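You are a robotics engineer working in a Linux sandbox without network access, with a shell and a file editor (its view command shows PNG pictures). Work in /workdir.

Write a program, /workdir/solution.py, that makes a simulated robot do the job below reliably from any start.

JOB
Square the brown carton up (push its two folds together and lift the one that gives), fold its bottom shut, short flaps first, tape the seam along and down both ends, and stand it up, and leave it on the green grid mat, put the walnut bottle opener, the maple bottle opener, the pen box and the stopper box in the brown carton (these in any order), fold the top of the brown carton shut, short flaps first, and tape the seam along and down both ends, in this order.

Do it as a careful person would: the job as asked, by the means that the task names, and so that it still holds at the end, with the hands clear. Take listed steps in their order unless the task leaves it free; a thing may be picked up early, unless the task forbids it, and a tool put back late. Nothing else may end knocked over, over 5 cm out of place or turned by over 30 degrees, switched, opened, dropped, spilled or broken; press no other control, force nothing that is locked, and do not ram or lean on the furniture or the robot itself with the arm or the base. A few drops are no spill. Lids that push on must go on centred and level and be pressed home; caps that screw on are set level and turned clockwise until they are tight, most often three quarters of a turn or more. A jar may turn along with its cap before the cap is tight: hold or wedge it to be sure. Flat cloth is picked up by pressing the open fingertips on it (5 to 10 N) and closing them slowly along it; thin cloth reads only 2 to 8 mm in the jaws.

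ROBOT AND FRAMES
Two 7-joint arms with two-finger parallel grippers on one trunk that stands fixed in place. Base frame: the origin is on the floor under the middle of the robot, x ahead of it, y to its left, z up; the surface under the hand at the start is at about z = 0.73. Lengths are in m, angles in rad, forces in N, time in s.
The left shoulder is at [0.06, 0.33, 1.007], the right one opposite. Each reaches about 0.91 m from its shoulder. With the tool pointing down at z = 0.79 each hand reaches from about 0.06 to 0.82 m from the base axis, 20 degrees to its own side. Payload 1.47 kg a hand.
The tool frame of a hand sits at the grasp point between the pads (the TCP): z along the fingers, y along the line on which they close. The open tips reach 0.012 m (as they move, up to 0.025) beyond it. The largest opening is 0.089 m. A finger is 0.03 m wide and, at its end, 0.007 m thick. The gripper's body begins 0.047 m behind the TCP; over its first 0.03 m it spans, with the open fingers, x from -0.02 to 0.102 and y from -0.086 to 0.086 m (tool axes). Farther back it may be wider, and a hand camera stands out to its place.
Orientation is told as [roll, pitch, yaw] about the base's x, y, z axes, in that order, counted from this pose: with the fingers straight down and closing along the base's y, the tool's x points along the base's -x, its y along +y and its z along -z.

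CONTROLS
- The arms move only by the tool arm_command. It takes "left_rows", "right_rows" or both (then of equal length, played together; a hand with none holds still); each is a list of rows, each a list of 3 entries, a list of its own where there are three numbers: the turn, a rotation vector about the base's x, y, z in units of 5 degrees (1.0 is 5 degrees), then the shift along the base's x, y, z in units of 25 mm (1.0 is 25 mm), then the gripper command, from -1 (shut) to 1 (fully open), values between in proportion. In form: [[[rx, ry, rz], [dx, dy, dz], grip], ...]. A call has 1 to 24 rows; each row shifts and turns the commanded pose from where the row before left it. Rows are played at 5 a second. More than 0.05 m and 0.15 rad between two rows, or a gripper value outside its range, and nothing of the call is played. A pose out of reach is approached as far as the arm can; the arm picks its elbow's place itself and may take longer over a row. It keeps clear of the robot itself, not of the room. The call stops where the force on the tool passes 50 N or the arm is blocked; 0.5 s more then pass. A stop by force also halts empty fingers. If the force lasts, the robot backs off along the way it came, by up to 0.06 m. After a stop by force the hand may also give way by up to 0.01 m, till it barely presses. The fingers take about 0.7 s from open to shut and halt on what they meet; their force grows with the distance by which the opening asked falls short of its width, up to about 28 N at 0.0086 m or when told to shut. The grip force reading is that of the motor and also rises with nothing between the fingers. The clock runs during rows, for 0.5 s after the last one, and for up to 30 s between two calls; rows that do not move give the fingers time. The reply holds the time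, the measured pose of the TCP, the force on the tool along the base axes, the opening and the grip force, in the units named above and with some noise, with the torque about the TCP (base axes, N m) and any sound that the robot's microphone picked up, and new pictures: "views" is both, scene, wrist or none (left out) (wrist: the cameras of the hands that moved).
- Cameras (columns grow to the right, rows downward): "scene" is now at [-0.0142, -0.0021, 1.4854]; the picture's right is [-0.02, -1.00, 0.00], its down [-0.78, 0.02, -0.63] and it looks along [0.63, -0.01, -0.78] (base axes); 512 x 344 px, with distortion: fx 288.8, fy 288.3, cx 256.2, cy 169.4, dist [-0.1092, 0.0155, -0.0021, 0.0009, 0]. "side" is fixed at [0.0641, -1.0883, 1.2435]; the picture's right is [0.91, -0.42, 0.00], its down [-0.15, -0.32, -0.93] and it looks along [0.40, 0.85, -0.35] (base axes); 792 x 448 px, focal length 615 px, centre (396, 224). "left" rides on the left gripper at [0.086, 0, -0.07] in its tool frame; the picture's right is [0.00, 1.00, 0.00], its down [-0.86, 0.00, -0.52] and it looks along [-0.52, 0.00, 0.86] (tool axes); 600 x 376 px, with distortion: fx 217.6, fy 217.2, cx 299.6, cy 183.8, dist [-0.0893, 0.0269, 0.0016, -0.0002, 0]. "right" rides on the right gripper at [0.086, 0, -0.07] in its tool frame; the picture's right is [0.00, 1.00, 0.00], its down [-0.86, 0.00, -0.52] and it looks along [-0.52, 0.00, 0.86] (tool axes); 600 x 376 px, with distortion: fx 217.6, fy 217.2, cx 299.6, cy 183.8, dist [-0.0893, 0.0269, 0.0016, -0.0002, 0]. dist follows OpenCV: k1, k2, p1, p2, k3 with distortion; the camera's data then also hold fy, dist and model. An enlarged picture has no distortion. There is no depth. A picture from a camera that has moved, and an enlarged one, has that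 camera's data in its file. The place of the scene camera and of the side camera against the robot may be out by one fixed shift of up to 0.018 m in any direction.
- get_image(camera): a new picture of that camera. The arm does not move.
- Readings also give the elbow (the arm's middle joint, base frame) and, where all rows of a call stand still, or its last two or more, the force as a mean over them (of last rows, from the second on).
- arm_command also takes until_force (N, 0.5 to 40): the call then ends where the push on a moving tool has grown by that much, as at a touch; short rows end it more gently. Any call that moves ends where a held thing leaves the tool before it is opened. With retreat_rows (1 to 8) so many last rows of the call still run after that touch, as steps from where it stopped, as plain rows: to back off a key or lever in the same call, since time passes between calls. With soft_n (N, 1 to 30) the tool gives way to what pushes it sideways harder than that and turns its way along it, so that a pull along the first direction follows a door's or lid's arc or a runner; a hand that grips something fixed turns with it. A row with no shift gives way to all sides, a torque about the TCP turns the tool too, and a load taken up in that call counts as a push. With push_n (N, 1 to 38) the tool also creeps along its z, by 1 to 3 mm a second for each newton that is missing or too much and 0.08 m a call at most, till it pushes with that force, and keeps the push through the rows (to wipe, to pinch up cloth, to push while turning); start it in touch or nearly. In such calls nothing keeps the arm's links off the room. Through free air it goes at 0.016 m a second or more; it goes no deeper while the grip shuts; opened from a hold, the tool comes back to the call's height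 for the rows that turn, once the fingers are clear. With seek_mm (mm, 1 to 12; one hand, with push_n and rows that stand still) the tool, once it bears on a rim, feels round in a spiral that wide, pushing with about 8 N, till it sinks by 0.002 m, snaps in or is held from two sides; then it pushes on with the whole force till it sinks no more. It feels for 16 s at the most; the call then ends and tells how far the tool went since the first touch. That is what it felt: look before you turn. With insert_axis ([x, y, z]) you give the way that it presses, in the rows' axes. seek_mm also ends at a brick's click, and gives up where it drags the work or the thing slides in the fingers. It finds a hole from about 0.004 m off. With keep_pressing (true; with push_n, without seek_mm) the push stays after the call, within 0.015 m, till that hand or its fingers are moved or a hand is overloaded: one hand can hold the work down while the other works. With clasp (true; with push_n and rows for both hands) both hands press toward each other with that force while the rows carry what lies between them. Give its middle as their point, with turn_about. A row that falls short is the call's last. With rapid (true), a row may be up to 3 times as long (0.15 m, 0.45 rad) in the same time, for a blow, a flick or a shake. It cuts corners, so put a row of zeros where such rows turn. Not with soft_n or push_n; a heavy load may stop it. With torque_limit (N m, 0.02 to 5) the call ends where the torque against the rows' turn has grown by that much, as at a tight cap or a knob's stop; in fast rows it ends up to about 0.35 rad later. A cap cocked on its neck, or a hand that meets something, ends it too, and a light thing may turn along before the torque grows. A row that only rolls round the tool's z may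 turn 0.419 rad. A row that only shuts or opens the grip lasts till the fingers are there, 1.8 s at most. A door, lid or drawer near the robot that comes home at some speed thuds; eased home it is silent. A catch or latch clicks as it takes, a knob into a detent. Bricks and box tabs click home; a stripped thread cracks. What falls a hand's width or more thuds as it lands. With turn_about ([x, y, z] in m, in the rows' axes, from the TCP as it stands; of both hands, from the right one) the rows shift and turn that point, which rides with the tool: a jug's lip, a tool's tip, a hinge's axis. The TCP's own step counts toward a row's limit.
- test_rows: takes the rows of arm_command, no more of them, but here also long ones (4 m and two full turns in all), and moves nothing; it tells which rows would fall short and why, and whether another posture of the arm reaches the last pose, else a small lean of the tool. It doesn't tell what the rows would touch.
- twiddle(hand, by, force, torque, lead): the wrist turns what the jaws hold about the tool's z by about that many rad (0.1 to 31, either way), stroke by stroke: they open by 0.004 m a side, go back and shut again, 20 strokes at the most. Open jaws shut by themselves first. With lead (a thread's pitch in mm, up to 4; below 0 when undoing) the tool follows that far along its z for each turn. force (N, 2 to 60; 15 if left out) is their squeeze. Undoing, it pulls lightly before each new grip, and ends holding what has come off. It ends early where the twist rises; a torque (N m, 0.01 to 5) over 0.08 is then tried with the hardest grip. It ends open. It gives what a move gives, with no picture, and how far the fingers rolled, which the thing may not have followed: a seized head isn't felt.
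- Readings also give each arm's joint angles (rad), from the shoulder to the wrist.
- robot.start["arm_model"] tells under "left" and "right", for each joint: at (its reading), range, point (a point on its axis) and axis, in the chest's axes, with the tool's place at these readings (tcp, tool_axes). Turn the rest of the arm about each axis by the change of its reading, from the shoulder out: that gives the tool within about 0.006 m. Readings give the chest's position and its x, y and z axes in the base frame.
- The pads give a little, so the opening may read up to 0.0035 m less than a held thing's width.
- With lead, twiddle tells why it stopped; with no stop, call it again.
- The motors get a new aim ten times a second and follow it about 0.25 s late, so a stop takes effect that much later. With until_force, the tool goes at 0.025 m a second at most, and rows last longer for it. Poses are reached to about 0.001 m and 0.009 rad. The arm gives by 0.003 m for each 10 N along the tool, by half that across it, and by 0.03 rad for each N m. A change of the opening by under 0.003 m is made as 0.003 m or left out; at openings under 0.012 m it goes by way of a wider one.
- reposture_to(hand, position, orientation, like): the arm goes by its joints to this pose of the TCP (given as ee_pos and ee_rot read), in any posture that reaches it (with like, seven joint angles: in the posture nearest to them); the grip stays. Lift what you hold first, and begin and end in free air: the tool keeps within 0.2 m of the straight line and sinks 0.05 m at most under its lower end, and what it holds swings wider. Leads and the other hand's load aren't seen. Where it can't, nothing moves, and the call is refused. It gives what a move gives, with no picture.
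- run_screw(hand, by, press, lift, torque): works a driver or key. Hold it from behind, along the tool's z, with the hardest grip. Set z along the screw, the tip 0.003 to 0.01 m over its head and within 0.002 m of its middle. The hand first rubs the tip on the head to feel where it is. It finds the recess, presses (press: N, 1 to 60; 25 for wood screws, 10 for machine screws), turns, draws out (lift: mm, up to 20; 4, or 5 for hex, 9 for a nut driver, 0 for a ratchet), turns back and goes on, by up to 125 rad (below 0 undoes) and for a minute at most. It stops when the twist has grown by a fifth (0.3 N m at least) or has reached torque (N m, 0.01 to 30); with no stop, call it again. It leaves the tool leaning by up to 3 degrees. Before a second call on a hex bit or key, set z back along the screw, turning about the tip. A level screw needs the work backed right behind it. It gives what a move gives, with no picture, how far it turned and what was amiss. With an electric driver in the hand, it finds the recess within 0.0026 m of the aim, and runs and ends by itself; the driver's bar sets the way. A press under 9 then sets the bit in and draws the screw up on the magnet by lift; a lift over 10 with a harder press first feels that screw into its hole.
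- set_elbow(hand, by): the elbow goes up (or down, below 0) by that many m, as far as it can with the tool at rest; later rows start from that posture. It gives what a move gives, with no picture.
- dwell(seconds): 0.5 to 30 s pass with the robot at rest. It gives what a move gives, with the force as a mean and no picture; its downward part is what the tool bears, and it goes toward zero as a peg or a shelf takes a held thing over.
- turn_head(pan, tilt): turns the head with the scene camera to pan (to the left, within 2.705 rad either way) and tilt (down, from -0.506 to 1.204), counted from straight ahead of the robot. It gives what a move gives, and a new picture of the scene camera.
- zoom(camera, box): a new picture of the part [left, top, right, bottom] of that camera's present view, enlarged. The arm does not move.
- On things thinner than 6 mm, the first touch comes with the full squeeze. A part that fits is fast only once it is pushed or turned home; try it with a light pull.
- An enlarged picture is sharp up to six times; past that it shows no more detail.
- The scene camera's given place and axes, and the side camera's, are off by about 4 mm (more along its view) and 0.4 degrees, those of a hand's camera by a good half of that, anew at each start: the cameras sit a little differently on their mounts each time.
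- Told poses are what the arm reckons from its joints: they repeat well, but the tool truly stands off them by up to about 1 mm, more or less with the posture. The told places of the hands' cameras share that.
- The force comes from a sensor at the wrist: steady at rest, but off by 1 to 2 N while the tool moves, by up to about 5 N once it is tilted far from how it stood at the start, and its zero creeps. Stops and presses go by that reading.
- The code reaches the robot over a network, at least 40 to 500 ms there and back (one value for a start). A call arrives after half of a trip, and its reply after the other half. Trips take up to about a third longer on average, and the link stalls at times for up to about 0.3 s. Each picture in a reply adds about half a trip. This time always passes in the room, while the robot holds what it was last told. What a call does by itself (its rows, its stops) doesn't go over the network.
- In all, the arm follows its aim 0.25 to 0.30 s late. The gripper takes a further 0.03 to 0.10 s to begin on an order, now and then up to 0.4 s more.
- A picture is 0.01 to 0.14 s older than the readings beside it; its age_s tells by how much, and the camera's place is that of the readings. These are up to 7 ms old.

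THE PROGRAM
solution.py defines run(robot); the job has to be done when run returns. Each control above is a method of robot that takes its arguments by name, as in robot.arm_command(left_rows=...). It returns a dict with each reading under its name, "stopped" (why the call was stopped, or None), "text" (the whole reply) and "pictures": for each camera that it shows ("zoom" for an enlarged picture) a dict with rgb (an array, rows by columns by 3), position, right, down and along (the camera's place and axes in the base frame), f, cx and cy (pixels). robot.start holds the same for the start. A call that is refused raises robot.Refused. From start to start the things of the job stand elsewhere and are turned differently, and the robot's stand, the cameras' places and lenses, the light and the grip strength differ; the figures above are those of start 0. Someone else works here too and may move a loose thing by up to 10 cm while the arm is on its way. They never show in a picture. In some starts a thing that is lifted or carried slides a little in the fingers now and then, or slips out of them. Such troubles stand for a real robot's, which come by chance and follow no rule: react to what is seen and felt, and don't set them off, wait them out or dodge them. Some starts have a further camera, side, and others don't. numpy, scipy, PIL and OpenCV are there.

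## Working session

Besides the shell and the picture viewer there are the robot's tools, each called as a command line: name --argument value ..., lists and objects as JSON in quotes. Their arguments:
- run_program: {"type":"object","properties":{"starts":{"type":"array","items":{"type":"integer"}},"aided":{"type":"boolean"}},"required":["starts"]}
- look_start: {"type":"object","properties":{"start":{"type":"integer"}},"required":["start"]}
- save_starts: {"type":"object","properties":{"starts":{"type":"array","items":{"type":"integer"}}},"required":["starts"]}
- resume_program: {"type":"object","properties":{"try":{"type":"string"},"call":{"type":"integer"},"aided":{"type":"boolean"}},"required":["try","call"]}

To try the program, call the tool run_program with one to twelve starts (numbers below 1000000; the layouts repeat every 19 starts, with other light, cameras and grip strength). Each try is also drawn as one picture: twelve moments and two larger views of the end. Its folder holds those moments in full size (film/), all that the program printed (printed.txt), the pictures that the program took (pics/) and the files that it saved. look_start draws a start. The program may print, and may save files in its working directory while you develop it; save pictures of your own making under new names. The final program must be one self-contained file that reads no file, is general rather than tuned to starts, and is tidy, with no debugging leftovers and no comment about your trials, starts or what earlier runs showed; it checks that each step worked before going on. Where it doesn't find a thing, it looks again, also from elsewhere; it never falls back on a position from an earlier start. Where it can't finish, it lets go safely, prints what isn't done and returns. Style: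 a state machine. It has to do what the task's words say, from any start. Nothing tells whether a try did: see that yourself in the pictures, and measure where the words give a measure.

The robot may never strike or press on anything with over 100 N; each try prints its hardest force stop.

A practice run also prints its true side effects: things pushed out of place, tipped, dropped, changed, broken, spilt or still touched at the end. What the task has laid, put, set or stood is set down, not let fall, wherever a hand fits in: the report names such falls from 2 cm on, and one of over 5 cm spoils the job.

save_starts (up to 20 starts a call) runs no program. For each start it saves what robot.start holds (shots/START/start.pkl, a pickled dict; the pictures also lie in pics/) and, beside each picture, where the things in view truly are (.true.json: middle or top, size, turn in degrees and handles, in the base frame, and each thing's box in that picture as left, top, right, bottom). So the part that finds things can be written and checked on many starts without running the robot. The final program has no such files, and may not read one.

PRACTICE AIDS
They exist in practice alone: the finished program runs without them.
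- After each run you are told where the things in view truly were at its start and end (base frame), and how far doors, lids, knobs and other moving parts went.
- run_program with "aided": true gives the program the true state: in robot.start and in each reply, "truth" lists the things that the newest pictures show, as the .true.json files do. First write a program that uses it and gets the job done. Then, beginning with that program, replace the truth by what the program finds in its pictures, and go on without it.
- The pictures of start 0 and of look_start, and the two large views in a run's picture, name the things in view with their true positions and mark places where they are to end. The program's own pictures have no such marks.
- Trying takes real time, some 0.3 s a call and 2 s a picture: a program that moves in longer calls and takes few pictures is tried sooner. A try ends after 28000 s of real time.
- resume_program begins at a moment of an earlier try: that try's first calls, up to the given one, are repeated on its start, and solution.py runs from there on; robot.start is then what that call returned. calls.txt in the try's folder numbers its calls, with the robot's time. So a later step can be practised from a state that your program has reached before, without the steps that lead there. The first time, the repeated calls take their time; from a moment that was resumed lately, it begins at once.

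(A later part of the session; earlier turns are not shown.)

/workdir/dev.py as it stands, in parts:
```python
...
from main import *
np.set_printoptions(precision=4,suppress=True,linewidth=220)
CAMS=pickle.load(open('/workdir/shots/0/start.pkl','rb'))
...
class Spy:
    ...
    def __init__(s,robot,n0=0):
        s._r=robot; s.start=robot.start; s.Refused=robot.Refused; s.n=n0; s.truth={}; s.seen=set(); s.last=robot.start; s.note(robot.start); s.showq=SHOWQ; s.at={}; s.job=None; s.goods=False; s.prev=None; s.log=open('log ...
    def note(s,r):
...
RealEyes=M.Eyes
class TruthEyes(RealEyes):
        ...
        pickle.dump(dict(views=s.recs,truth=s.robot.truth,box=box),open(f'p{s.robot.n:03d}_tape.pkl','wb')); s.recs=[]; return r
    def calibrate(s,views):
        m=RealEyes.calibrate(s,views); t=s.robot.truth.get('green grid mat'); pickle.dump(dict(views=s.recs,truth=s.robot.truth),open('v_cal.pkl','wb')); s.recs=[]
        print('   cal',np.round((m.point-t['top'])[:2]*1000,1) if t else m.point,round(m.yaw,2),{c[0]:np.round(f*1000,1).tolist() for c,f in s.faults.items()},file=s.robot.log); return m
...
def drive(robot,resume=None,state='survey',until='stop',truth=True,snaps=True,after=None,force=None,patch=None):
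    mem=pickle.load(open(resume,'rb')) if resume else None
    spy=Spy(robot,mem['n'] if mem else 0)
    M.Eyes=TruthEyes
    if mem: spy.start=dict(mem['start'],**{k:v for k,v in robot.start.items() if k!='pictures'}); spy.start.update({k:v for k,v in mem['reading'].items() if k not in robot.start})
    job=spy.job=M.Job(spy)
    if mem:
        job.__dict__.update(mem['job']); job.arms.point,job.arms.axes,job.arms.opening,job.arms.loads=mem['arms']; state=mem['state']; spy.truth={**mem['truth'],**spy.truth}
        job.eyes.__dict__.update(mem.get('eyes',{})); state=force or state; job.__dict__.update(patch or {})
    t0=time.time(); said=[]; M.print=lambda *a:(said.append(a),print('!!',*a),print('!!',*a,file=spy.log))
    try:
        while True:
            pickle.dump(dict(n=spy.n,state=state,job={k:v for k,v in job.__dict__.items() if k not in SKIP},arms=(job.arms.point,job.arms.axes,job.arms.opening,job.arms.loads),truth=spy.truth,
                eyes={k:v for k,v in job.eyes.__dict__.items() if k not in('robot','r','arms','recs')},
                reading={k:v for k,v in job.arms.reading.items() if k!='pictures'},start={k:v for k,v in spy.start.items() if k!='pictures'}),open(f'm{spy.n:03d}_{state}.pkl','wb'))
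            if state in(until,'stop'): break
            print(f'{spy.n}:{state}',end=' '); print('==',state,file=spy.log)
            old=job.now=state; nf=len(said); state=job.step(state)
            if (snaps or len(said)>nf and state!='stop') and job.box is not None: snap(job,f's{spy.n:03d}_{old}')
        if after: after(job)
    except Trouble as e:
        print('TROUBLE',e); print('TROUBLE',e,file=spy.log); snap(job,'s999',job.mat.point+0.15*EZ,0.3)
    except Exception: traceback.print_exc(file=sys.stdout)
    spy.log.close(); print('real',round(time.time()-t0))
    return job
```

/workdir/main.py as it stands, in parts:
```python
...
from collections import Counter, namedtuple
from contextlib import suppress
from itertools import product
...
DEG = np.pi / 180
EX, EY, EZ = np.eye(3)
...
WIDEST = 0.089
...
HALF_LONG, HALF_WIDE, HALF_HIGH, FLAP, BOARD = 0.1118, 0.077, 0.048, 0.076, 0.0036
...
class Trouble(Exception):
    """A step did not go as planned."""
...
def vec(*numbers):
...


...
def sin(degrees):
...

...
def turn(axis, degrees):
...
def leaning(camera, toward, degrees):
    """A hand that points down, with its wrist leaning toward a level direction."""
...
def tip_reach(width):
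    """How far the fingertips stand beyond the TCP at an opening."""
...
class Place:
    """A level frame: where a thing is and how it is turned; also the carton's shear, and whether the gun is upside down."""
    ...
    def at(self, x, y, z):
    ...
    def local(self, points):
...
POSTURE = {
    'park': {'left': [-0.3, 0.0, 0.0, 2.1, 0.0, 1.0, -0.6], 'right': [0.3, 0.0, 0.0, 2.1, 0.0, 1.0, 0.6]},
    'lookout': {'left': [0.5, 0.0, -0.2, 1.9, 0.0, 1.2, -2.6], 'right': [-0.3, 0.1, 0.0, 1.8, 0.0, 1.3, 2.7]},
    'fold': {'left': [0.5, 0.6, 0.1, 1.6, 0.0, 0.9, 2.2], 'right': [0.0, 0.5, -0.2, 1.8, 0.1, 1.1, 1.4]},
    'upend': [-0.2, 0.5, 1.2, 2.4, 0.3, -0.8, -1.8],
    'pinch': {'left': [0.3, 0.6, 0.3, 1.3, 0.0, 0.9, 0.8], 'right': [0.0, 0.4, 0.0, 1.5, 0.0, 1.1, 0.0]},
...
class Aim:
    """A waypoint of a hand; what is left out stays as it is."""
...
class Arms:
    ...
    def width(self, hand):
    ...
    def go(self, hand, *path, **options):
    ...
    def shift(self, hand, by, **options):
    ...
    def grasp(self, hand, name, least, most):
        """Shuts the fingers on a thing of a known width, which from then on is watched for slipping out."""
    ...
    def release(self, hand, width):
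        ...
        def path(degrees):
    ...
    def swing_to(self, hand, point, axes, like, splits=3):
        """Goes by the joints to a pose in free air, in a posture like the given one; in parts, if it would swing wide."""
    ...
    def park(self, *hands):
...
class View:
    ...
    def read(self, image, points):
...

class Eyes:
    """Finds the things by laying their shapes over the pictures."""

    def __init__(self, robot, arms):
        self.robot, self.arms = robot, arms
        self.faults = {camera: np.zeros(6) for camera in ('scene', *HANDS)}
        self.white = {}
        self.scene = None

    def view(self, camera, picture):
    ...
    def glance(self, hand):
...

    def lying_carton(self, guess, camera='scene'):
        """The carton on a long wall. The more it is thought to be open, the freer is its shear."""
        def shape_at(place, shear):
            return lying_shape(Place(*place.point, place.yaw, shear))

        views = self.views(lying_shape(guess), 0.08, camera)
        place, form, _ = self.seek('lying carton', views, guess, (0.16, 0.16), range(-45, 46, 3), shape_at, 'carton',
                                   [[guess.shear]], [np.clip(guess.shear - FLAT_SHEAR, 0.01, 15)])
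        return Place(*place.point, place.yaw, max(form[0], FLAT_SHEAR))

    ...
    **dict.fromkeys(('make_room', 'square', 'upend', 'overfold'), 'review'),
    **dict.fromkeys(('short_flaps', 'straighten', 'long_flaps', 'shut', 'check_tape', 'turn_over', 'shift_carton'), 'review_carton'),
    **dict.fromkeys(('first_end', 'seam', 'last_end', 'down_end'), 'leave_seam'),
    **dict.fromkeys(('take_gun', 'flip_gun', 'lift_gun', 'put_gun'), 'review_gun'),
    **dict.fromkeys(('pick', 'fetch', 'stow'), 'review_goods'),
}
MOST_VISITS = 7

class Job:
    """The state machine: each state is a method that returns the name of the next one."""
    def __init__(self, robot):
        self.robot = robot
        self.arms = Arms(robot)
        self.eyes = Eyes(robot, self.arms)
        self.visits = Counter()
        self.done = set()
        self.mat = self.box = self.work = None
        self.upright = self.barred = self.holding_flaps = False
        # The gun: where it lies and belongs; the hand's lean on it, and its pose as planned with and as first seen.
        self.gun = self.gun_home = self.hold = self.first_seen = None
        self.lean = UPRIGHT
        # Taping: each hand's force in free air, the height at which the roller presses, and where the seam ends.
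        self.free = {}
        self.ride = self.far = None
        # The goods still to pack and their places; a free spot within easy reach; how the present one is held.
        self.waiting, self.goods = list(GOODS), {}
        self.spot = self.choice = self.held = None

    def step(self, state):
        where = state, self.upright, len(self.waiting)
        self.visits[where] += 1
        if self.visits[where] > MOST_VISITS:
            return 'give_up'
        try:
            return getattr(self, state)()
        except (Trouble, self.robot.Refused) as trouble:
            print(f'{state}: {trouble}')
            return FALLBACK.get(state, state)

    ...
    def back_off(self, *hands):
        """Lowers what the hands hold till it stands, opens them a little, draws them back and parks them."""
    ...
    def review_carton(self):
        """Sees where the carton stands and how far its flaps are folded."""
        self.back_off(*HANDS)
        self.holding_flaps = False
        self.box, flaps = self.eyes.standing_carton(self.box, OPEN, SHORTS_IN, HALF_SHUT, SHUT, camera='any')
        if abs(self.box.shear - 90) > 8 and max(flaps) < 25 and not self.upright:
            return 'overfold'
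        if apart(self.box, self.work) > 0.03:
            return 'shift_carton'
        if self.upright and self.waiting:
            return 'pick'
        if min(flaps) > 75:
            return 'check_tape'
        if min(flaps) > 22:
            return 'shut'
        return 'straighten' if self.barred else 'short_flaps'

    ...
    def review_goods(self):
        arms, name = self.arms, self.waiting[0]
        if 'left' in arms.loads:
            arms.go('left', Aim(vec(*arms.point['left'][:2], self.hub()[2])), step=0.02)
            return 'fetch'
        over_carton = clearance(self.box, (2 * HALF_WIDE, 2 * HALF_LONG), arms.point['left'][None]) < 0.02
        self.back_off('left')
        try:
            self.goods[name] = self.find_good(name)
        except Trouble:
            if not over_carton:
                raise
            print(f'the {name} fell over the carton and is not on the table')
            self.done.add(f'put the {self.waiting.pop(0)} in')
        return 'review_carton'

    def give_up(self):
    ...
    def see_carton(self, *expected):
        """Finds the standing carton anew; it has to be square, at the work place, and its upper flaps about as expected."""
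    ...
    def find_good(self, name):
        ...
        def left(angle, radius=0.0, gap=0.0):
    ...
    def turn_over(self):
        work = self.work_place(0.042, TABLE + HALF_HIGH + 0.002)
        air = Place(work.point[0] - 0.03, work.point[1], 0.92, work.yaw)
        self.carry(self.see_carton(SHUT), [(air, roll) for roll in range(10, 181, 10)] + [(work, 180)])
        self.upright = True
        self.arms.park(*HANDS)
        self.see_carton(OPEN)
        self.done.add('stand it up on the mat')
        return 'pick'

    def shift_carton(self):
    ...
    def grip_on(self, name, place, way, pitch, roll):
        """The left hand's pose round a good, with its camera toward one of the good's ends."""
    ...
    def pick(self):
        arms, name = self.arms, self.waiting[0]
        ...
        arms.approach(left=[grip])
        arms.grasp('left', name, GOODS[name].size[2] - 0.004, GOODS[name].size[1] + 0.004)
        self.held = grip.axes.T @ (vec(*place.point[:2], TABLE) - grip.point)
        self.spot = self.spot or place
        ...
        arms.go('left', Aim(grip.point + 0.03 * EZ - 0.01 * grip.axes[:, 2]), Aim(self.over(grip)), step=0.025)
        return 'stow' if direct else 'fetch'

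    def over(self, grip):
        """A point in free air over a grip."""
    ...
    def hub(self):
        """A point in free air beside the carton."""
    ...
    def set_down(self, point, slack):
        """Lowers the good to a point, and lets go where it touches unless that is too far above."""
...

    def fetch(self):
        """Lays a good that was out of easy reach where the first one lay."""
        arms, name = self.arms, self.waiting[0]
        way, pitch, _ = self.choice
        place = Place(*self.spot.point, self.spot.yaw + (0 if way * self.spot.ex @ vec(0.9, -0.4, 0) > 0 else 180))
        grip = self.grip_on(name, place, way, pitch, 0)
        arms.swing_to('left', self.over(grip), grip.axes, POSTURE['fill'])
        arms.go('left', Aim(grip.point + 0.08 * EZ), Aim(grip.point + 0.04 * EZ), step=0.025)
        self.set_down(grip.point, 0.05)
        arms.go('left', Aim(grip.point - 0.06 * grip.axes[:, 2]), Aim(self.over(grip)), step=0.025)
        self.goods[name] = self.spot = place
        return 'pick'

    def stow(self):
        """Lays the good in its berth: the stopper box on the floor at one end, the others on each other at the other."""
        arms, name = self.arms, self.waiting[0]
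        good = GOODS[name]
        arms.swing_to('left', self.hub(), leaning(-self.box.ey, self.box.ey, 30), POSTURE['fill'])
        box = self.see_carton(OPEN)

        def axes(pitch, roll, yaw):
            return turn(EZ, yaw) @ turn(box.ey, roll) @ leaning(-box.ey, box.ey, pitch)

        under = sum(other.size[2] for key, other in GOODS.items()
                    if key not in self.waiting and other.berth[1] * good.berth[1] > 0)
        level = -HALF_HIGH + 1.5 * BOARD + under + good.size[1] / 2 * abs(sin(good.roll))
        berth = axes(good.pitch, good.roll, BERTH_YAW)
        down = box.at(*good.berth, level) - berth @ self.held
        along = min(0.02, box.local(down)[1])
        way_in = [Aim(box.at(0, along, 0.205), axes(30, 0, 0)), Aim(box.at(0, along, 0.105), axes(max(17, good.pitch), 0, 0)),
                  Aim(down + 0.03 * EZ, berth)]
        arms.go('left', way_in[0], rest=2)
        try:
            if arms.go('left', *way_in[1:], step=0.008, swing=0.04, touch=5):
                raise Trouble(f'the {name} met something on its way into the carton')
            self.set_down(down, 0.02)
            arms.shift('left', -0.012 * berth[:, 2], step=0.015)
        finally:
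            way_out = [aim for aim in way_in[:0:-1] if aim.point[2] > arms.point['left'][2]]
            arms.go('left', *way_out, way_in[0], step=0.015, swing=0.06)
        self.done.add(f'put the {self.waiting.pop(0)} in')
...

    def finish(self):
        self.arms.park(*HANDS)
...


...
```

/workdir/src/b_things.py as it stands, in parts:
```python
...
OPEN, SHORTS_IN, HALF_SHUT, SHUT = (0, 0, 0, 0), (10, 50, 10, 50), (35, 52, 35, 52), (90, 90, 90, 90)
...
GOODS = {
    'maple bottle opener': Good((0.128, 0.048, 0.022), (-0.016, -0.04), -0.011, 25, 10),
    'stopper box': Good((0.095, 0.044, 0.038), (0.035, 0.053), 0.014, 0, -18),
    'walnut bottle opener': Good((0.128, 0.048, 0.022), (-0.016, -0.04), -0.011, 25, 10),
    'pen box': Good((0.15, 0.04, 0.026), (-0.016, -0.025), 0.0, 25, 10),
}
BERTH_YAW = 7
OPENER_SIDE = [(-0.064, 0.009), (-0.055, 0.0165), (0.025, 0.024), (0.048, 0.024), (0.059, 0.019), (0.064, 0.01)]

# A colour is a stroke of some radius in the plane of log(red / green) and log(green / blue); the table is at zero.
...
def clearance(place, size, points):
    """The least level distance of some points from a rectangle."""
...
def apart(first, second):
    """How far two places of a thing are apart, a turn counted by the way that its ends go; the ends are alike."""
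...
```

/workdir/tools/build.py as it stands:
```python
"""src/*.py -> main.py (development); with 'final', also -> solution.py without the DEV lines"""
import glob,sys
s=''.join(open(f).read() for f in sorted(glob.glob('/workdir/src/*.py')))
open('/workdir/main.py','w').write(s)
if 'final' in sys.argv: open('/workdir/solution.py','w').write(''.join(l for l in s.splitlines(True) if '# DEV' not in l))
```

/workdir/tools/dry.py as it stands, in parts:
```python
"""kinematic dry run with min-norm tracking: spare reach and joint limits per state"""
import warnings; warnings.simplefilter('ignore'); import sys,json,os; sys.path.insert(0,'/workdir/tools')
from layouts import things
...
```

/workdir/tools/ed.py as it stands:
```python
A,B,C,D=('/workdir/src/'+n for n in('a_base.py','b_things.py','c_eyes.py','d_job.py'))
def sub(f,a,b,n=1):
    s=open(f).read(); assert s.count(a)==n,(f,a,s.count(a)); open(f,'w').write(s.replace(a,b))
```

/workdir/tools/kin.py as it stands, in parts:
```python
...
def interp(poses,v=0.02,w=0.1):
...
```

View /workdir/tmp/m.png

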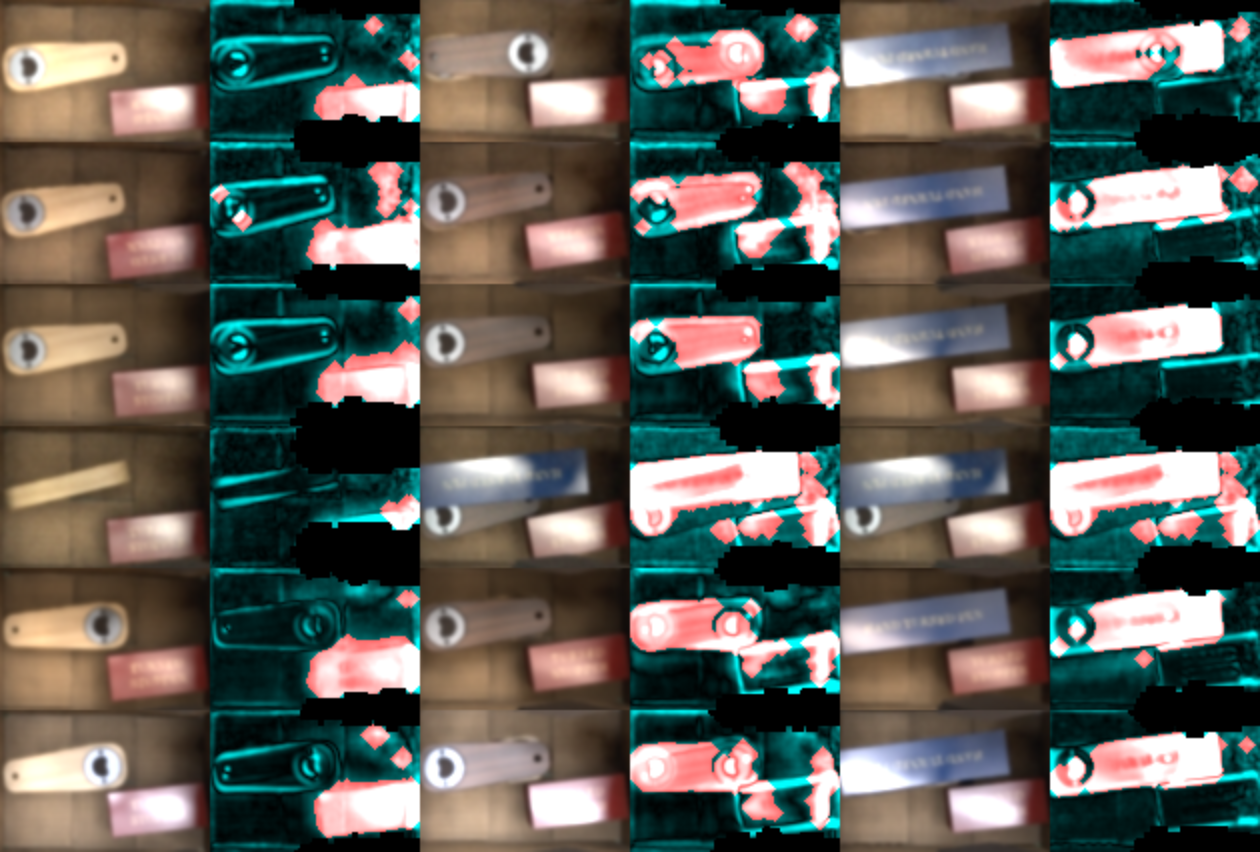

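```bash
cd /workdir && tools/py - <<'E'
import sys,pickle; sys.path.insert(0,'/workdir/tools')
from ed import *
sub(B,'''BERTH_YAW = 7
''','''BERTH_YAW = 7
FLOOR = np.dstack([*np.mgrid[-0.07:0.071:0.002, -0.104:0.105:0.002], np.full((71, 105), -0.02)])
''')
sub(C,'''class Eyes:
''','''def newcomer(before, after):
    """Where, in the carton's frame, the largest patch of its floor lies that has changed its look; None if none has."""
    change = after - before
    change -= np.median(change, axis=(0, 1))
    changed = np.hypot(change.mean(axis=2) / 0.35, np.linalg.norm(np.diff(change), axis=2) / 0.15) > 1
    patches, count = ndimage.label(ndimage.binary_opening(changed, iterations=3))
    cells = max((FLOOR[patches == patch + 1] for patch in range(count)), key=len, default=())
    print('   patch', len(cells))  # DEV
    if len(cells) < 200:
        return None
    (xx, xy), (_, yy) = np.cov(cells[:, :2].T)
    return Place(*cells.mean(axis=0), np.arctan2(-2 * xy, yy - xx) / 2 / DEG)


class Eyes:
''')
sub(C,'''    def lying_carton(self, guess''','''    def contents(self, box):
        """The logarithm of the colours all over the carton's floor, as the left hand's camera shows them."""
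        view = self.glance('left')
        light = np.log(cv2.GaussianBlur(view.picture['rgb'].astype(np.float32), (0, 0), 1.2) + 6)
        return np.dstack([view.read(plane, box.point + FLOOR @ box.axes.T) for plane in cv2.split(light)])

    def lying_carton(self, guess''')
sub(D,'''    **dict.fromkeys(('pick', 'fetch', 'stow'), 'review_goods'),
}
MOST_VISITS = 7''','''    **dict.fromkeys(('pick', 'fetch', 'stow', 'retrieve'), 'review_goods'),
}
MOST_VISITS = 12''')
sub(D,"""'check_tape', 'turn_over', 'shift_carton'), 'review_carton'),""","""'check_tape', 'turn_over', 'shift_carton',
                     'note_contents'), 'review_carton'),""")
sub(D,'''        self.spot = self.choice = self.held = None
''','''        self.spot = self.choice = self.held = None
        self.contents = None
''')
sub(D,'''        where = state, self.upright, len(self.waiting)
        self.visits[where] += 1
        if self.visits[where] > MOST_VISITS:
''','''        self.visits[self.stage(state)] += 1
        if self.visits[self.stage(state)] > MOST_VISITS:
''')
sub(D,'''    def step(self, state):
''','''    def stage(self, state):
        return state, self.upright, len(self.waiting)

    def step(self, state):
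''')
sub(D,'''        if self.upright and self.waiting:
            return 'pick'
''','''        if self.upright and self.waiting:
            return 'note_contents'
''')
sub(D,'''        over_carton = clearance(self.box, (2 * HALF_WIDE, 2 * HALF_LONG), arms.point['left'][None]) < 0.02
        self.back_off('left')
        try:
            self.goods[name] = self.find_good(name)
        except Trouble:
            if not over_carton:
                raise
            print(f'the {name} fell over the carton and is not on the table')
            self.done.add(f'put the {self.waiting.pop(0)} in')
        return 'review_carton'
''','''        self.back_off('left')
        with suppress(Trouble):
            self.goods[name] = self.find_good(name)
            if clearance(self.box, (2 * HALF_WIDE, 2 * HALF_LONG), self.goods[name].point[None]) > 0:
                return 'review_carton'
        return 'retrieve'
''')
sub(D,'''        self.done.add('stand it up on the mat')
        return 'pick'
''','''        self.done.add('stand it up on the mat')
        return 'note_contents'
''')
sub(D,'''        arms.grasp('left', name, GOODS[name].size[2] - 0.004, GOODS[name].size[1] + 0.004)
        self.held''','''        self.grasp_good(name)
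        self.held''')
sub(D,'''        return 'stow' if direct else 'fetch'
''','''        return 'stow' if direct and not self.on_edge() else 'fetch'

    def grasp_good(self, name):
        _, wide, high = GOODS[name].size
        self.arms.grasp('left', name, high - 0.005, wide + 0.004)

    def on_edge(self):
        """Whether the fingers hold a flat good by its faces."""
        return self.arms.width('left') < 0.031
''')
s=open(D).read()
a=s.index('    def fetch(self):'); b=s.index('    def finish(self):')
s=s[:a]+'''    def fetch(self):
        """Lays a good where the first one lay, within easy reach. One that is on edge is tilted, so that it lies down."""
        arms, name = self.arms, self.waiting[0]
        way, pitch, _ = self.choice
        place = Place(*self.spot.point, self.spot.yaw + (0 if way * self.spot.ex @ vec(0.9, -0.4, 0) > 0 else 180))
        grip = max((self.grip_on(name, place, way, pitch, roll * self.on_edge()) for roll in (45, -45)),
                   key=self.room_at_carton)
        arms.swing_to('left', self.over(grip), grip.axes, POSTURE['fill'])
        arms.go('left', Aim(grip.point + 0.08 * EZ), Aim(grip.point + 0.04 * EZ), step=0.025)
        self.set_down(grip.point, 0.05)
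        arms.go('left', Aim(grip.point - 0.06 * grip.axes[:, 2]), Aim(self.over(grip)), step=0.025)
        self.goods[name] = self.spot = place
        return 'pick' if apart(self.box, self.work) < 0.03 else 'review_carton'

    def in_carton(self, pitch, roll=0.0, yaw=0.0):
        """The left hand's axes in the carton, where it fits with its camera toward the right end."""
        return turn(EZ, yaw) @ turn(self.box.ey, roll) @ leaning(-self.box.ey, self.box.ey, pitch)

    def to_hub(self):
        self.arms.swing_to('left', self.hub(), self.in_carton(30), POSTURE['fill'])
        return self.see_carton(OPEN)

    def look_in(self):
        self.arms.go('left', Aim(self.box.at(0, 0.03, 0.205), self.in_carton(30), WIDEST, rows=4))
        return self.eyes.contents(self.box)

    @contextmanager
    def reaching_in(self, goal, pitch):
        """Takes the left hand down between the flaps to a pose, and out again whatever happens there."""
        arms, box = self.arms, self.box
        along = min(0.02, box.local(goal.point)[1])
        way_in = [Aim(box.at(0, along, 0.205), self.in_carton(30), goal.width),
                  Aim(box.at(0, along, 0.105), self.in_carton(max(17, pitch))), Aim(goal.point, goal.axes)]
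        arms.go('left', way_in[0], rest=2)
        try:
            if arms.go('left', *way_in[1:], step=0.008, swing=0.04, touch=5):
                raise Trouble('the left hand met something on its way into the carton')
            yield
        finally:
            way_out = [aim for aim in way_in[:0:-1] if aim.point[2] > arms.point['left'][2]]
            arms.go('left', *way_out, Aim(way_in[0].point, way_in[0].axes), step=0.015, swing=0.06)

    def note_contents(self):
        """Keeps a picture of the carton's inside, against which the next good in it will show."""
        self.to_hub()
        return self.go_on(self.look_in())

    def go_on(self, contents):
        self.contents = contents
        self.arms.go('left', Aim(self.hub()))
        if self.waiting:
            return 'pick'
        self.arms.park('left')
        return 'short_flaps'

    def stow(self):
        """Lays the good in its berth: the stopper box on the floor at one end, the others on each other at the other."""
        name, box = self.waiting[0], self.to_hub()
        good = GOODS[name]
        under = sum(other.size[2] for key, other in GOODS.items()
                    if key not in self.waiting and other.berth[1] * good.berth[1] > 0)
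        level = -HALF_HIGH + 1.5 * BOARD + under + good.size[1] / 2 * abs(sin(good.roll))
        berth = self.in_carton(good.pitch, good.roll, BERTH_YAW)
        down = box.at(*good.berth, level) - berth @ self.held
        with self.reaching_in(Aim(down + 0.03 * EZ, berth), good.pitch):
            self.set_down(down, 0.02)
            self.arms.shift('left', -0.012 * berth[:, 2], step=0.015)
        contents = self.look_in()
        if not newcomer(self.contents, contents):
            raise Trouble(f'the {name} is not to be seen in the carton')
        self.done.add(f'put the {self.waiting.pop(0)} in')
        return self.go_on(contents)

    def retrieve(self):
        """Takes out a good that has fallen into the carton, so that it can be laid in. Its height is felt for."""
        arms, name, box = self.arms, self.waiting[0], self.to_hub()
        contents = self.look_in()
        fallen = newcomer(self.contents, contents)
        if not fallen:
            raise Trouble(f'the {name} was not found')
        if self.visits[self.stage('retrieve')] > 4:
            print(f'the {self.waiting.pop(0)} stays in the carton as it fell')
            return self.go_on(contents)
        x, y, _ = fallen.point + (np.clip(fallen.point[1], -0.04, 0.04) - fallen.point[1]) * fallen.ey
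        pitch = np.interp(y, [-0.03, 0.04], [25, 0])
        axes = self.in_carton(pitch, np.clip(-500 * x, -22, 22), np.clip(fallen.yaw, -30, 30))
        with self.reaching_in(Aim(box.at(x, y, 0.04) - tip_reach(0) * axes[:, 2], axes, 0), pitch):
            if not arms.shift('left', -0.08 * EZ, step=0.004, touch=3):
                raise Trouble(f'the {name} was not felt')
            top = arms.point['left']
            arms.go('left', Aim(top + 0.012 * EZ), Aim(width=0.066, rows=5))
            arms.go('left', Aim(top - 0.02 * EZ), step=0.004, touch=6)
            self.grasp_good(name)
        self.choice = 1, pitch, 0
        arms.go('left', Aim(self.hub()))
        return 'fetch'

'''+s[b:]
open(D,'w').write(s)
sub(A,'from contextlib import suppress','from contextlib import contextmanager, suppress')
E
python3 tools/build.py && cat tools/dry.py | head -70
```

```text
"""kinematic dry run with min-norm tracking: spare reach and joint limits per state"""
import warnings; warnings.simplefilter('ignore'); import sys,json,os; sys.path.insert(0,'/workdir/tools')
from layouts import things
from plan import *
from dev import tplace
import dev
class Fake:
    class Refused(Exception): pass
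    def __init__(s,S,T):
        s.start=S; s.r={k:v for k,v in S.items() if k!='pictures'}; s.r.update(stopped=None,text='heard: rip snap',truth=list(T.values())); s.pose={h:(np.array(S[h+'_ee_pos']),HAND_DOWN) for h in HANDS}; s.q={h:np.array(S[h+'_joint angles']) for h in HANDS}; s.bad={}; s.state=''; s.n=0
    def where(s):
        fr=sys._getframe(1)
        while not isinstance(fr.f_locals.get('self'),M.Job): fr=fr.f_back
        return fr
    def note(s,k,v):
        fr=s.where(); J=fr.f_locals['self']; k=f"{s.state}{(J.waiting+['end'])[0][:3] if s.state in('stow','pick','fetch') else '^'*J.upright}:{fr.f_lineno} {k}"; s.bad[k]=min(s.bad.get(k,9),v)
    def put(s,h,p,R,seed=None):
        s.pose[h]=p,R; sp=REACH-np.linalg.norm(p-WRIST*R[:,2]-CH[h].points[1])
        if sp<0.008: s.note(h[0]+'reach',sp)
        q=track(h,[Aim(p,R)],s.q[h],0.03)[-1] if seed is None else CH[h].solve(p,R,np.array(seed),ease=False)
        if q is None:
            if sp>0.008: s.note(h[0]+'STALL',0)
        else:
            s.q[h]=q; m=np.minimum(q-CH[h].low,CH[h].high-q)
            if m.min()<0.02: s.note(h[0]+f'J{m.argmin()+1}',m.min())
        s.r[h+'_ee_pos']=p; s.r[h+'_ee_rot']=Rotation.from_matrix(R@HAND_DOWN).as_euler('xyz'); s.r[h+'_joint angles']=s.q[h]
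    def arm_command(s,**k):
        fr=s.where(); J=fr.f_locals['self']
        for h in HANDS:
            p,R=s.pose[h]; rows=k.get(h+'_rows',[])
            for i,(t,d,g) in enumerate(rows):
                assert np.linalg.norm(d)<=2.0001 and np.linalg.norm(t)*5*DEG<=0.1501,(fr.f_lineno,t,d)
                p=p+np.array(d)*0.025; R=turn(t,5)@R
                if i%2==1 or i==len(rows)-1: s.put(h,p,R)
                s.r[h+'_gripper_width']=max((g+1)/2*WIDEST,{'left':0.04 if s.state in('pick','stow','fetch') else 0.003,'right':0.022 if s.state in('take_gun','lift_gun','first_end','seam','last_end','down_end','leave_seam','put_gun') else 0.003}[h])
            out=unit((s.pose[h][0]-s.pose[HANDS[h=='left']][0])); s.r[h+'_ft_force']=out*(s.n if s.state=='turn_over' else 0)
        s.n+=3*(s.state=='turn_over'); guard=False; f=sys._getframe(1)
        while f: guard|=f.f_code.co_name=='approach'; f=f.f_back
        s.r['stopped']='touch' if k.get('until_force',5) not in(5,12) and not guard else None
        return dict(s.r)
    def reposture_to(s,hand,position,orientation,like):
        s.swings=getattr(s,'swings',0)+1; q0=s.q[hand]; s.put(hand,np.array(position),Rotation.from_euler('xyz',orientation).as_matrix()@HAND_DOWN,like); s.r['stopped']=None
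        p=np.array([CH[hand].forward(q0+(s.q[hand]-q0)*k)[0] for k in np.linspace(0,1,11)]); a,b=p[0],p[-1]
        t=np.clip((p-a)@(b-a)/((b-a)@(b-a)+1e-9),0,1); d=np.linalg.norm(p-a-t[:,None]*(b-a),axis=1).max(); sink=min(a[2],b[2])-p[:,2].min()
        J=s.where().f_locals['self']; b=J.box
        if b is not None:
            lie=b.point[2]<0.74; top=(0.745 if s.state in('make_room','square') else 0.87) if lie else b.point[2]+(0.05 if s.state in('take_gun','lift_gun','put_gun','turn_over','finish','check_tape') and not(s.state=='turn_over' and J.upright) else 0.124)
            half=vec(0.125,0.2) if lie else vec(0.08,0.16 if b.shear<80 else 0.115); worst=9
            for k in np.linspace(0,1,15):
                t,R=CH[hand].forward(q0+(s.q[hand]-q0)*k)[:2]
                parts=[(0,0.04,0.015,0.012),(0,-0.04,0.015,0.012),(0,0.06,-0.055,0.025),(0,-0.06,-0.055,0.025),(0,0,-0.1,0.06),(0.085,0,-0.08,0.035),(0,0,-0.2,0.06)]
                if hand in J.arms.loads: parts+=[(-0.196,0.034,0,0.03),(-0.09,0,0,0.06),(0.1,0,0,0.015)] if hand=='right' else[(0.075,0,0.02,0.02),(-0.075,0,0.02,0.02)]
                for x in parts:
                    w=t+R@x[:3]; o=np.r_[np.abs(b.local(w)[:2])-half,w[2]-top]; worst=min(worst,np.linalg.norm(np.maximum(o,0))-x[3],w[2]-x[3]-0.77)
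            if worst<0.025: s.note(hand[0]+'CLOSE',worst)
        if d>0.2: s.note(hand[0]+'swing',0.2-d)
        if sink>0.05: s.note(hand[0]+'sink',0.05-sink)
        return dict(s.r)
def press(s,hand,way,n,free,k,most):
    d=0 if most==0.01 else 0.006 if k==3000 else 0.008; s.shift(hand,d*way); return d
GUNS=json.load(open('/workdir/tools/guns.json'))
def dry(n):
    T=things(n); r=Fake(pickle.load(open(f'/workdir/shots/{n}/start.pkl','rb')),T); m=T['green grid mat']['top']; t=T['brown carton']
    class E:
        def __init__(s,*a): s.first=True
        def __getattr__(s,k): return lambda *a,**kw:None
        def calibrate(s,v): return Place(*m,0)
        def good(s,name,guess,span=None,*a,**k): return tplace(T[name]) if span and span[0]>0.2 else guess
        def gun(s,*a,**k): return Place(*GUNS[str(n)])
        def lying_carton(s,guess,*a):
```

```bash
cd /workdir && sed -n 70,100p tools/dry.py; ls runs/069_start101/m1[6-9]* runs/069_start109/m18* runs/069_start109/m19*
```

```text
        def lying_carton(s,guess,*a):
            if s.first: s.first=False; return Place(*t['centre'][:2],TABLE,t['yaw']+90,2)
            return guess
        def standing_carton(s,guess,*a,**k): return guess,np.array(a[0])
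        def gun_in_hand(s): return np.zeros(5)
        def tape_shares(s,*a): return [1,1]
    os.chdir('/workdir/tmp'); spy=dev.Spy(r)
    M.Eyes=E; M.Arms.press=press; M.print=lambda *a:None; j=spy.job=M.Job(spy); st='survey'; seq=[]
    try:
        while st!='stop':
            r.state=st; old=st; st=getattr(j,st)()
            if old==st=='make_room': st='square'; seq.append('drag')
            if st=='fetch': seq.append('fetch '+j.waiting[0][:3])
    except Trouble as e: seq.append(f'TROUBLE {r.state} {e}')
    print(n,np.round(j.box.point[:2],3),r.swings,seq,'; '.join(f'{k} {v:.3f}' for k,v in r.bad.items() if ' lJ' not in k and ' rJ' not in k or '-v' in sys.argv),flush=True)
if __name__=='__main__':
    for n in (list(map(int,[a for a in sys.argv[1:] if a!='-v'])) or range(19)): dry(n)
runs/069_start101/m167_pick.pkl
runs/069_start101/m174_stow.pkl
runs/069_start101/m187_pick.pkl
runs/069_start101/m194_fetch.pkl
runs/069_start109/m185_review_goods.pkl
runs/069_start109/m189_review_carton.pkl
runs/069_start109/m193_pick.pkl
```

```bash
cd /workdir && sed -i "s/    M.Eyes=E; M.Arms.press=press;/    M.newcomer=lambda *a:True; M.Eyes=E; M.Arms.press=press;/; s/if s.state in('stow','pick','fetch') else '^'/if s.state in('stow','pick','fetch','note_contents') else '^'/" tools/dry.py && python3 tools/dry.py 0 2 6 18 | cut -c1-300
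python3 - <<'E'
s=open('/workdir/dev.py').read()
s=s.replace("""    def calibrate(s,views):""","""    def contents(s,box):
        s.recs=[]; r=RealEyes.contents(s,box); pickle.dump(dict(views=s.recs,truth=s.robot.truth,box=box,map=r),open(f'p{s.robot.n:03d}_inside.pkl','wb')); s.recs=[]; return r
    def calibrate(s,views):""",1)
s=s.replace("M.print=lambda *a:(said.append(a),print('!!',*a),print('!!',*a,file=spy.log))","M.print=lambda *a:print(*a,file=spy.log) if a[0].startswith('   ') else (said.append(a),print('!!',*a),print('!!',*a,file=spy.log))")
s=s.replace("s.goods=False","s.goods=True").replace("np.set_printoptions(","M.Place.flipped=False\nnp.set_printoptions(")
open('/workdir/dev.py','w').write(s)
E
cat > exp_drop.py <<'E'
"""practice: let goods fall into the carton, to exercise retrieve"""
import sys; sys.path.insert(0,'/workdir')
from dev import *
def arm(seed,times):
    rng=np.random.default_rng(seed); real=M.Job.stow; left=Counter()
    def stow(s):
        name=s.waiting[0]
        if left[name]>=times: return real(s)
        left[name]+=1; box=s.to_hub(); a=s.arms
        for k in list(s.visits):
            if k[1:]==(True,len(s.waiting)): s.visits[k]=0
        z=rng.uniform(0.1,0.205); hi=z>0.17; y=rng.uniform(-0.03,0.02)
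        a.go('left',Aim(box.at(0,y,0.205),s.in_carton(30)))
        a.go('left',Aim(box.at(rng.uniform(-.02,.02)*hi,y,z),s.in_carton(rng.uniform(15,45) if hi else 27,rng.uniform(-15,15)*hi,rng.uniform(-15,15)*hi)),step=0.01)
        a.release('left',0.06); a.go('left',Aim(box.at(0,y,0.205),s.in_carton(30)),step=0.02); print('DROP',name[:3],round(z,3),end=' ')
        return 'review_goods'
    M.Job.stow=stow
E
cat > solution.py <<'E'
import sys; sys.path.insert(0,'/workdir')
from exp_drop import *
def run(robot):
    arm(1,2); drive(robot,resume='/workdir/runs/069_start101/m167_pick.pkl',force='note_contents',until='short_flaps',snaps=False)
E
```

```text
0 [ 0.55 -0.15] 43 [] 
2 [ 0.596 -0.192] 46 ['drag', 'fetch sto'] square:1085 lreach -0.003; square:1088 lreach 0.007; square:1119 lreach -0.004; square:1122 lreach 0.002; upend:1151 lreach 0.003; upend:1153 lreach 0.005; last_end:1430 lreach 0.006; leave_seam:1458 lreach 0.007; picksto:1609 lreach 0.005; picksto:1619 lre
6 [ 0.55 -0.15] 46 ['fetch sto'] 
18 [ 0.596 -0.15 ] 45 ['fetch pen'] 
```

resume_program --try "069_start101" --call 167 --aided true

```text
start 101: the program ran to its end; ended at 1054 s after 391 calls; force stops 0; side effects: carton right top is still touched; carton is still touched; carton back top is still touched; carton front top is still touched; order stopper was dropped, not set down; order maple was dropped, not set down; picture: runs/071_start101/film.png
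truly, at the start (base frame, m): brown carton middle [0.548, -0.13, 0.732], turned -67.0 degrees; green grid mat top [0.538, -0.21, 0.73], turned -90.0 degrees; walnut bottle opener middle [0.474, 0.089, 0.741], turned -154.0 degrees; brown carton inside top [0.509, -0.147, 0.808], turned -67.0 degrees; maple bottle opener middle [0.463, 0.24, 0.741], turned 170.0 degrees; pen box middle [0.575, 0.112, 0.743], turned -167.0 degrees; stopper box middle [0.829, 0.031, 0.749], turned -12.0 degrees; brown carton back bottom flap middle [0.526, -0.302, 0.741], turned to 0.0 degrees (shut 90.0, open 0.0); brown carton right bottom flap middle [0.544, -0.333, 0.734], turned to -0.0 degrees (shut 90.0, open 0.0); red tape gun middle [0.538, -0.48, 0.759], turned -4.0 degrees; brown carton back wall middle [0.606, -0.268, 0.741], turned to 178.0 degrees (shut 90.0, open 0.0); brown carton back top flap middle [0.686, -0.235, 0.741], turned to 0.0 degrees (shut 90.0, open 0.0); brown carton front bottom flap middle [0.468, -0.164, 0.732], turned to 0.0 degrees (shut 90.0, open 0.0); brown carton left bottom flap middle [0.458, -0.13, 0.738], turned to 0.0 degrees (shut 90.0, open 0.0); carton leaflet middle [0.864, -0.351, 0.863], turned -103.0 degrees; brown carton left wall middle [0.534, -0.098, 0.738], turned to 2.0 degrees (shut 90.0, open 0.0)
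truly, at the end (base frame, m): brown carton middle [0.297, 0.561, 1.1], turned 6.0 degrees; green grid mat top [0.538, -0.21, 0.73], turned -90.0 degrees; walnut bottle opener middle [0.474, 0.089, 0.741], turned -154.0 degrees; brown carton inside top [0.3, 0.476, 1.08], turned 6.0 degrees; maple bottle opener middle [0.342, 0.498, 1.072], turned -85.0 degrees; pen box middle [0.575, 0.112, 0.743], turned -167.0 degrees; stopper box middle [0.355, 0.542, 1.067], turned 6.0 degrees; brown carton right wall middle [0.416, 0.498, 1.086], turned to 90.3 degrees (shut 90.0, open 0.0); brown carton right bottom flap middle [0.368, 0.483, 1.056], turned to 89.6 degrees (shut 90.0, open 0.0); brown carton front bottom flap middle [0.291, 0.511, 1.065], turned to 89.4 degrees (shut 90.0, open 0.0); brown carton right top flap middle [0.445, 0.523, 1.159], turned to -10.9 degrees (shut 90.0, open 0.0); brown carton front top flap middle [0.318, 0.593, 1.177], turned to -11.9 degrees (shut 90.0, open 0.0); brown carton back bottom flap middle [0.303, 0.437, 1.084], turned to 88.7 degrees (shut 90.0, open 0.0); brown carton back wall middle [0.323, 0.415, 1.138], turned to 89.7 degrees (shut 90.0, open 0.0); brown carton back top flap middle [0.346, 0.435, 1.219], turned to -7.6 degrees (shut 90.0, open 0.0); brown carton left bottom flap middle [0.229, 0.468, 1.1], turned to 89.6 degrees (shut 90.0, open 0.0)
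truly, parts that move: brown carton back bottom flap turns from 90 (shut) to 0 (open) degrees: 0 at the start, -12.2 to 90.3 on the way, 88.7 at the end; brown carton right bottom flap turns from 90 (shut) to 0 (open) degrees: -0 at the start, -0.6 to 91.6 on the way, 89.6 at the end; brown carton back wall turns from 90 (shut) to 0 (open) degrees: 178 at the start, 45.7 to 178 on the way, 89.7 at the end; brown carton back top flap turns from 90 (shut) to 0 (open) degrees: 0 at the start, -8.5 to 2.2 on the way, -7.6 at the end; brown carton front bottom flap turns from 90 (shut) to 0 (open) degrees: 0 at the start, 0 to 90.3 on the way, 89.4 at the end; brown carton left bottom flap turns from 90 (shut) to 0 (open) degrees: 0 at the start, -0.2 to 91.3 on the way, 89.6 at the end; brown carton left wall turns from 90 (shut) to 0 (open) degrees: 2 at the start, 2 to 134.3 on the way, 89.8 at the end; brown carton left top flap turns from 90 (shut) to 0 (open) degrees: 0 at the start, -1.4 to 0 on the way, -1.1 at the end
167:note_contents 172:pick 179:stow DROP map 0.154 185:review_goods 193:retrieve !! retrieve: the left hand did not get hold of the maple bottle opener
205:review_goods 213:retrieve !! retrieve: the left hand did not get hold of the maple bottle opener
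225:review_goods 233:retrieve !! retrieve: the left hand did not get hold of the maple bottle opener
245:review_goods 253:retrieve !! retrieve: the left hand did not get hold of the maple bottle opener
265:review_goods 273:retrieve !! the maple bottle opener stays in the carton as it fell
279:pick 286:fetch !! fetch: the stopper box slipped out of the left hand
288:review_goods 292:review_carton 296:note_contents 301:pick 311:stow DROP sto 0.144 317:review_goods 325:retrieve 337:fetch 345:pick 352:stow DROP sto 0.179 358:review_goods 366:retrieve !! retrieve: the left hand did not get hold of the stopper box
378:review_goods 386:retrieve !! retrieve: the left hand did not get hold of the stopper box
399:review_goods 407:review_carton 411:shift_carton 423:review_carton 428:note_contents 433:pick 440:pick !! pick: a hand met something on its way
446:review_goods 454:retrieve !! retrieve: the standing carton was not found
458:review_goods 466:retrieve !! retrieve: the standing carton was not found
470:review_goods 478:retrieve !! retrieve: the standing carton was not found
482:review_goods 490:retrieve !! retrieve: the standing carton was not found
494:review_goods 502:retrieve !! retrieve: the standing carton was not found
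506:review_goods 514:retrieve !! retrieve: the standing carton was not found
518:review_goods 526:retrieve !! retrieve: the standing carton was not found
530:review_goods 538:retrieve !! retrieve: the standing carton was not found
542:review_goods 550:retrieve !! retrieve: the standing carton was not found
554:review_goods 554:give_up !! Not done: put the maple bottle opener in; put the stopper box in; put the walnut bottle opener in; put the pen box in; fold and tape its top
real 830
```

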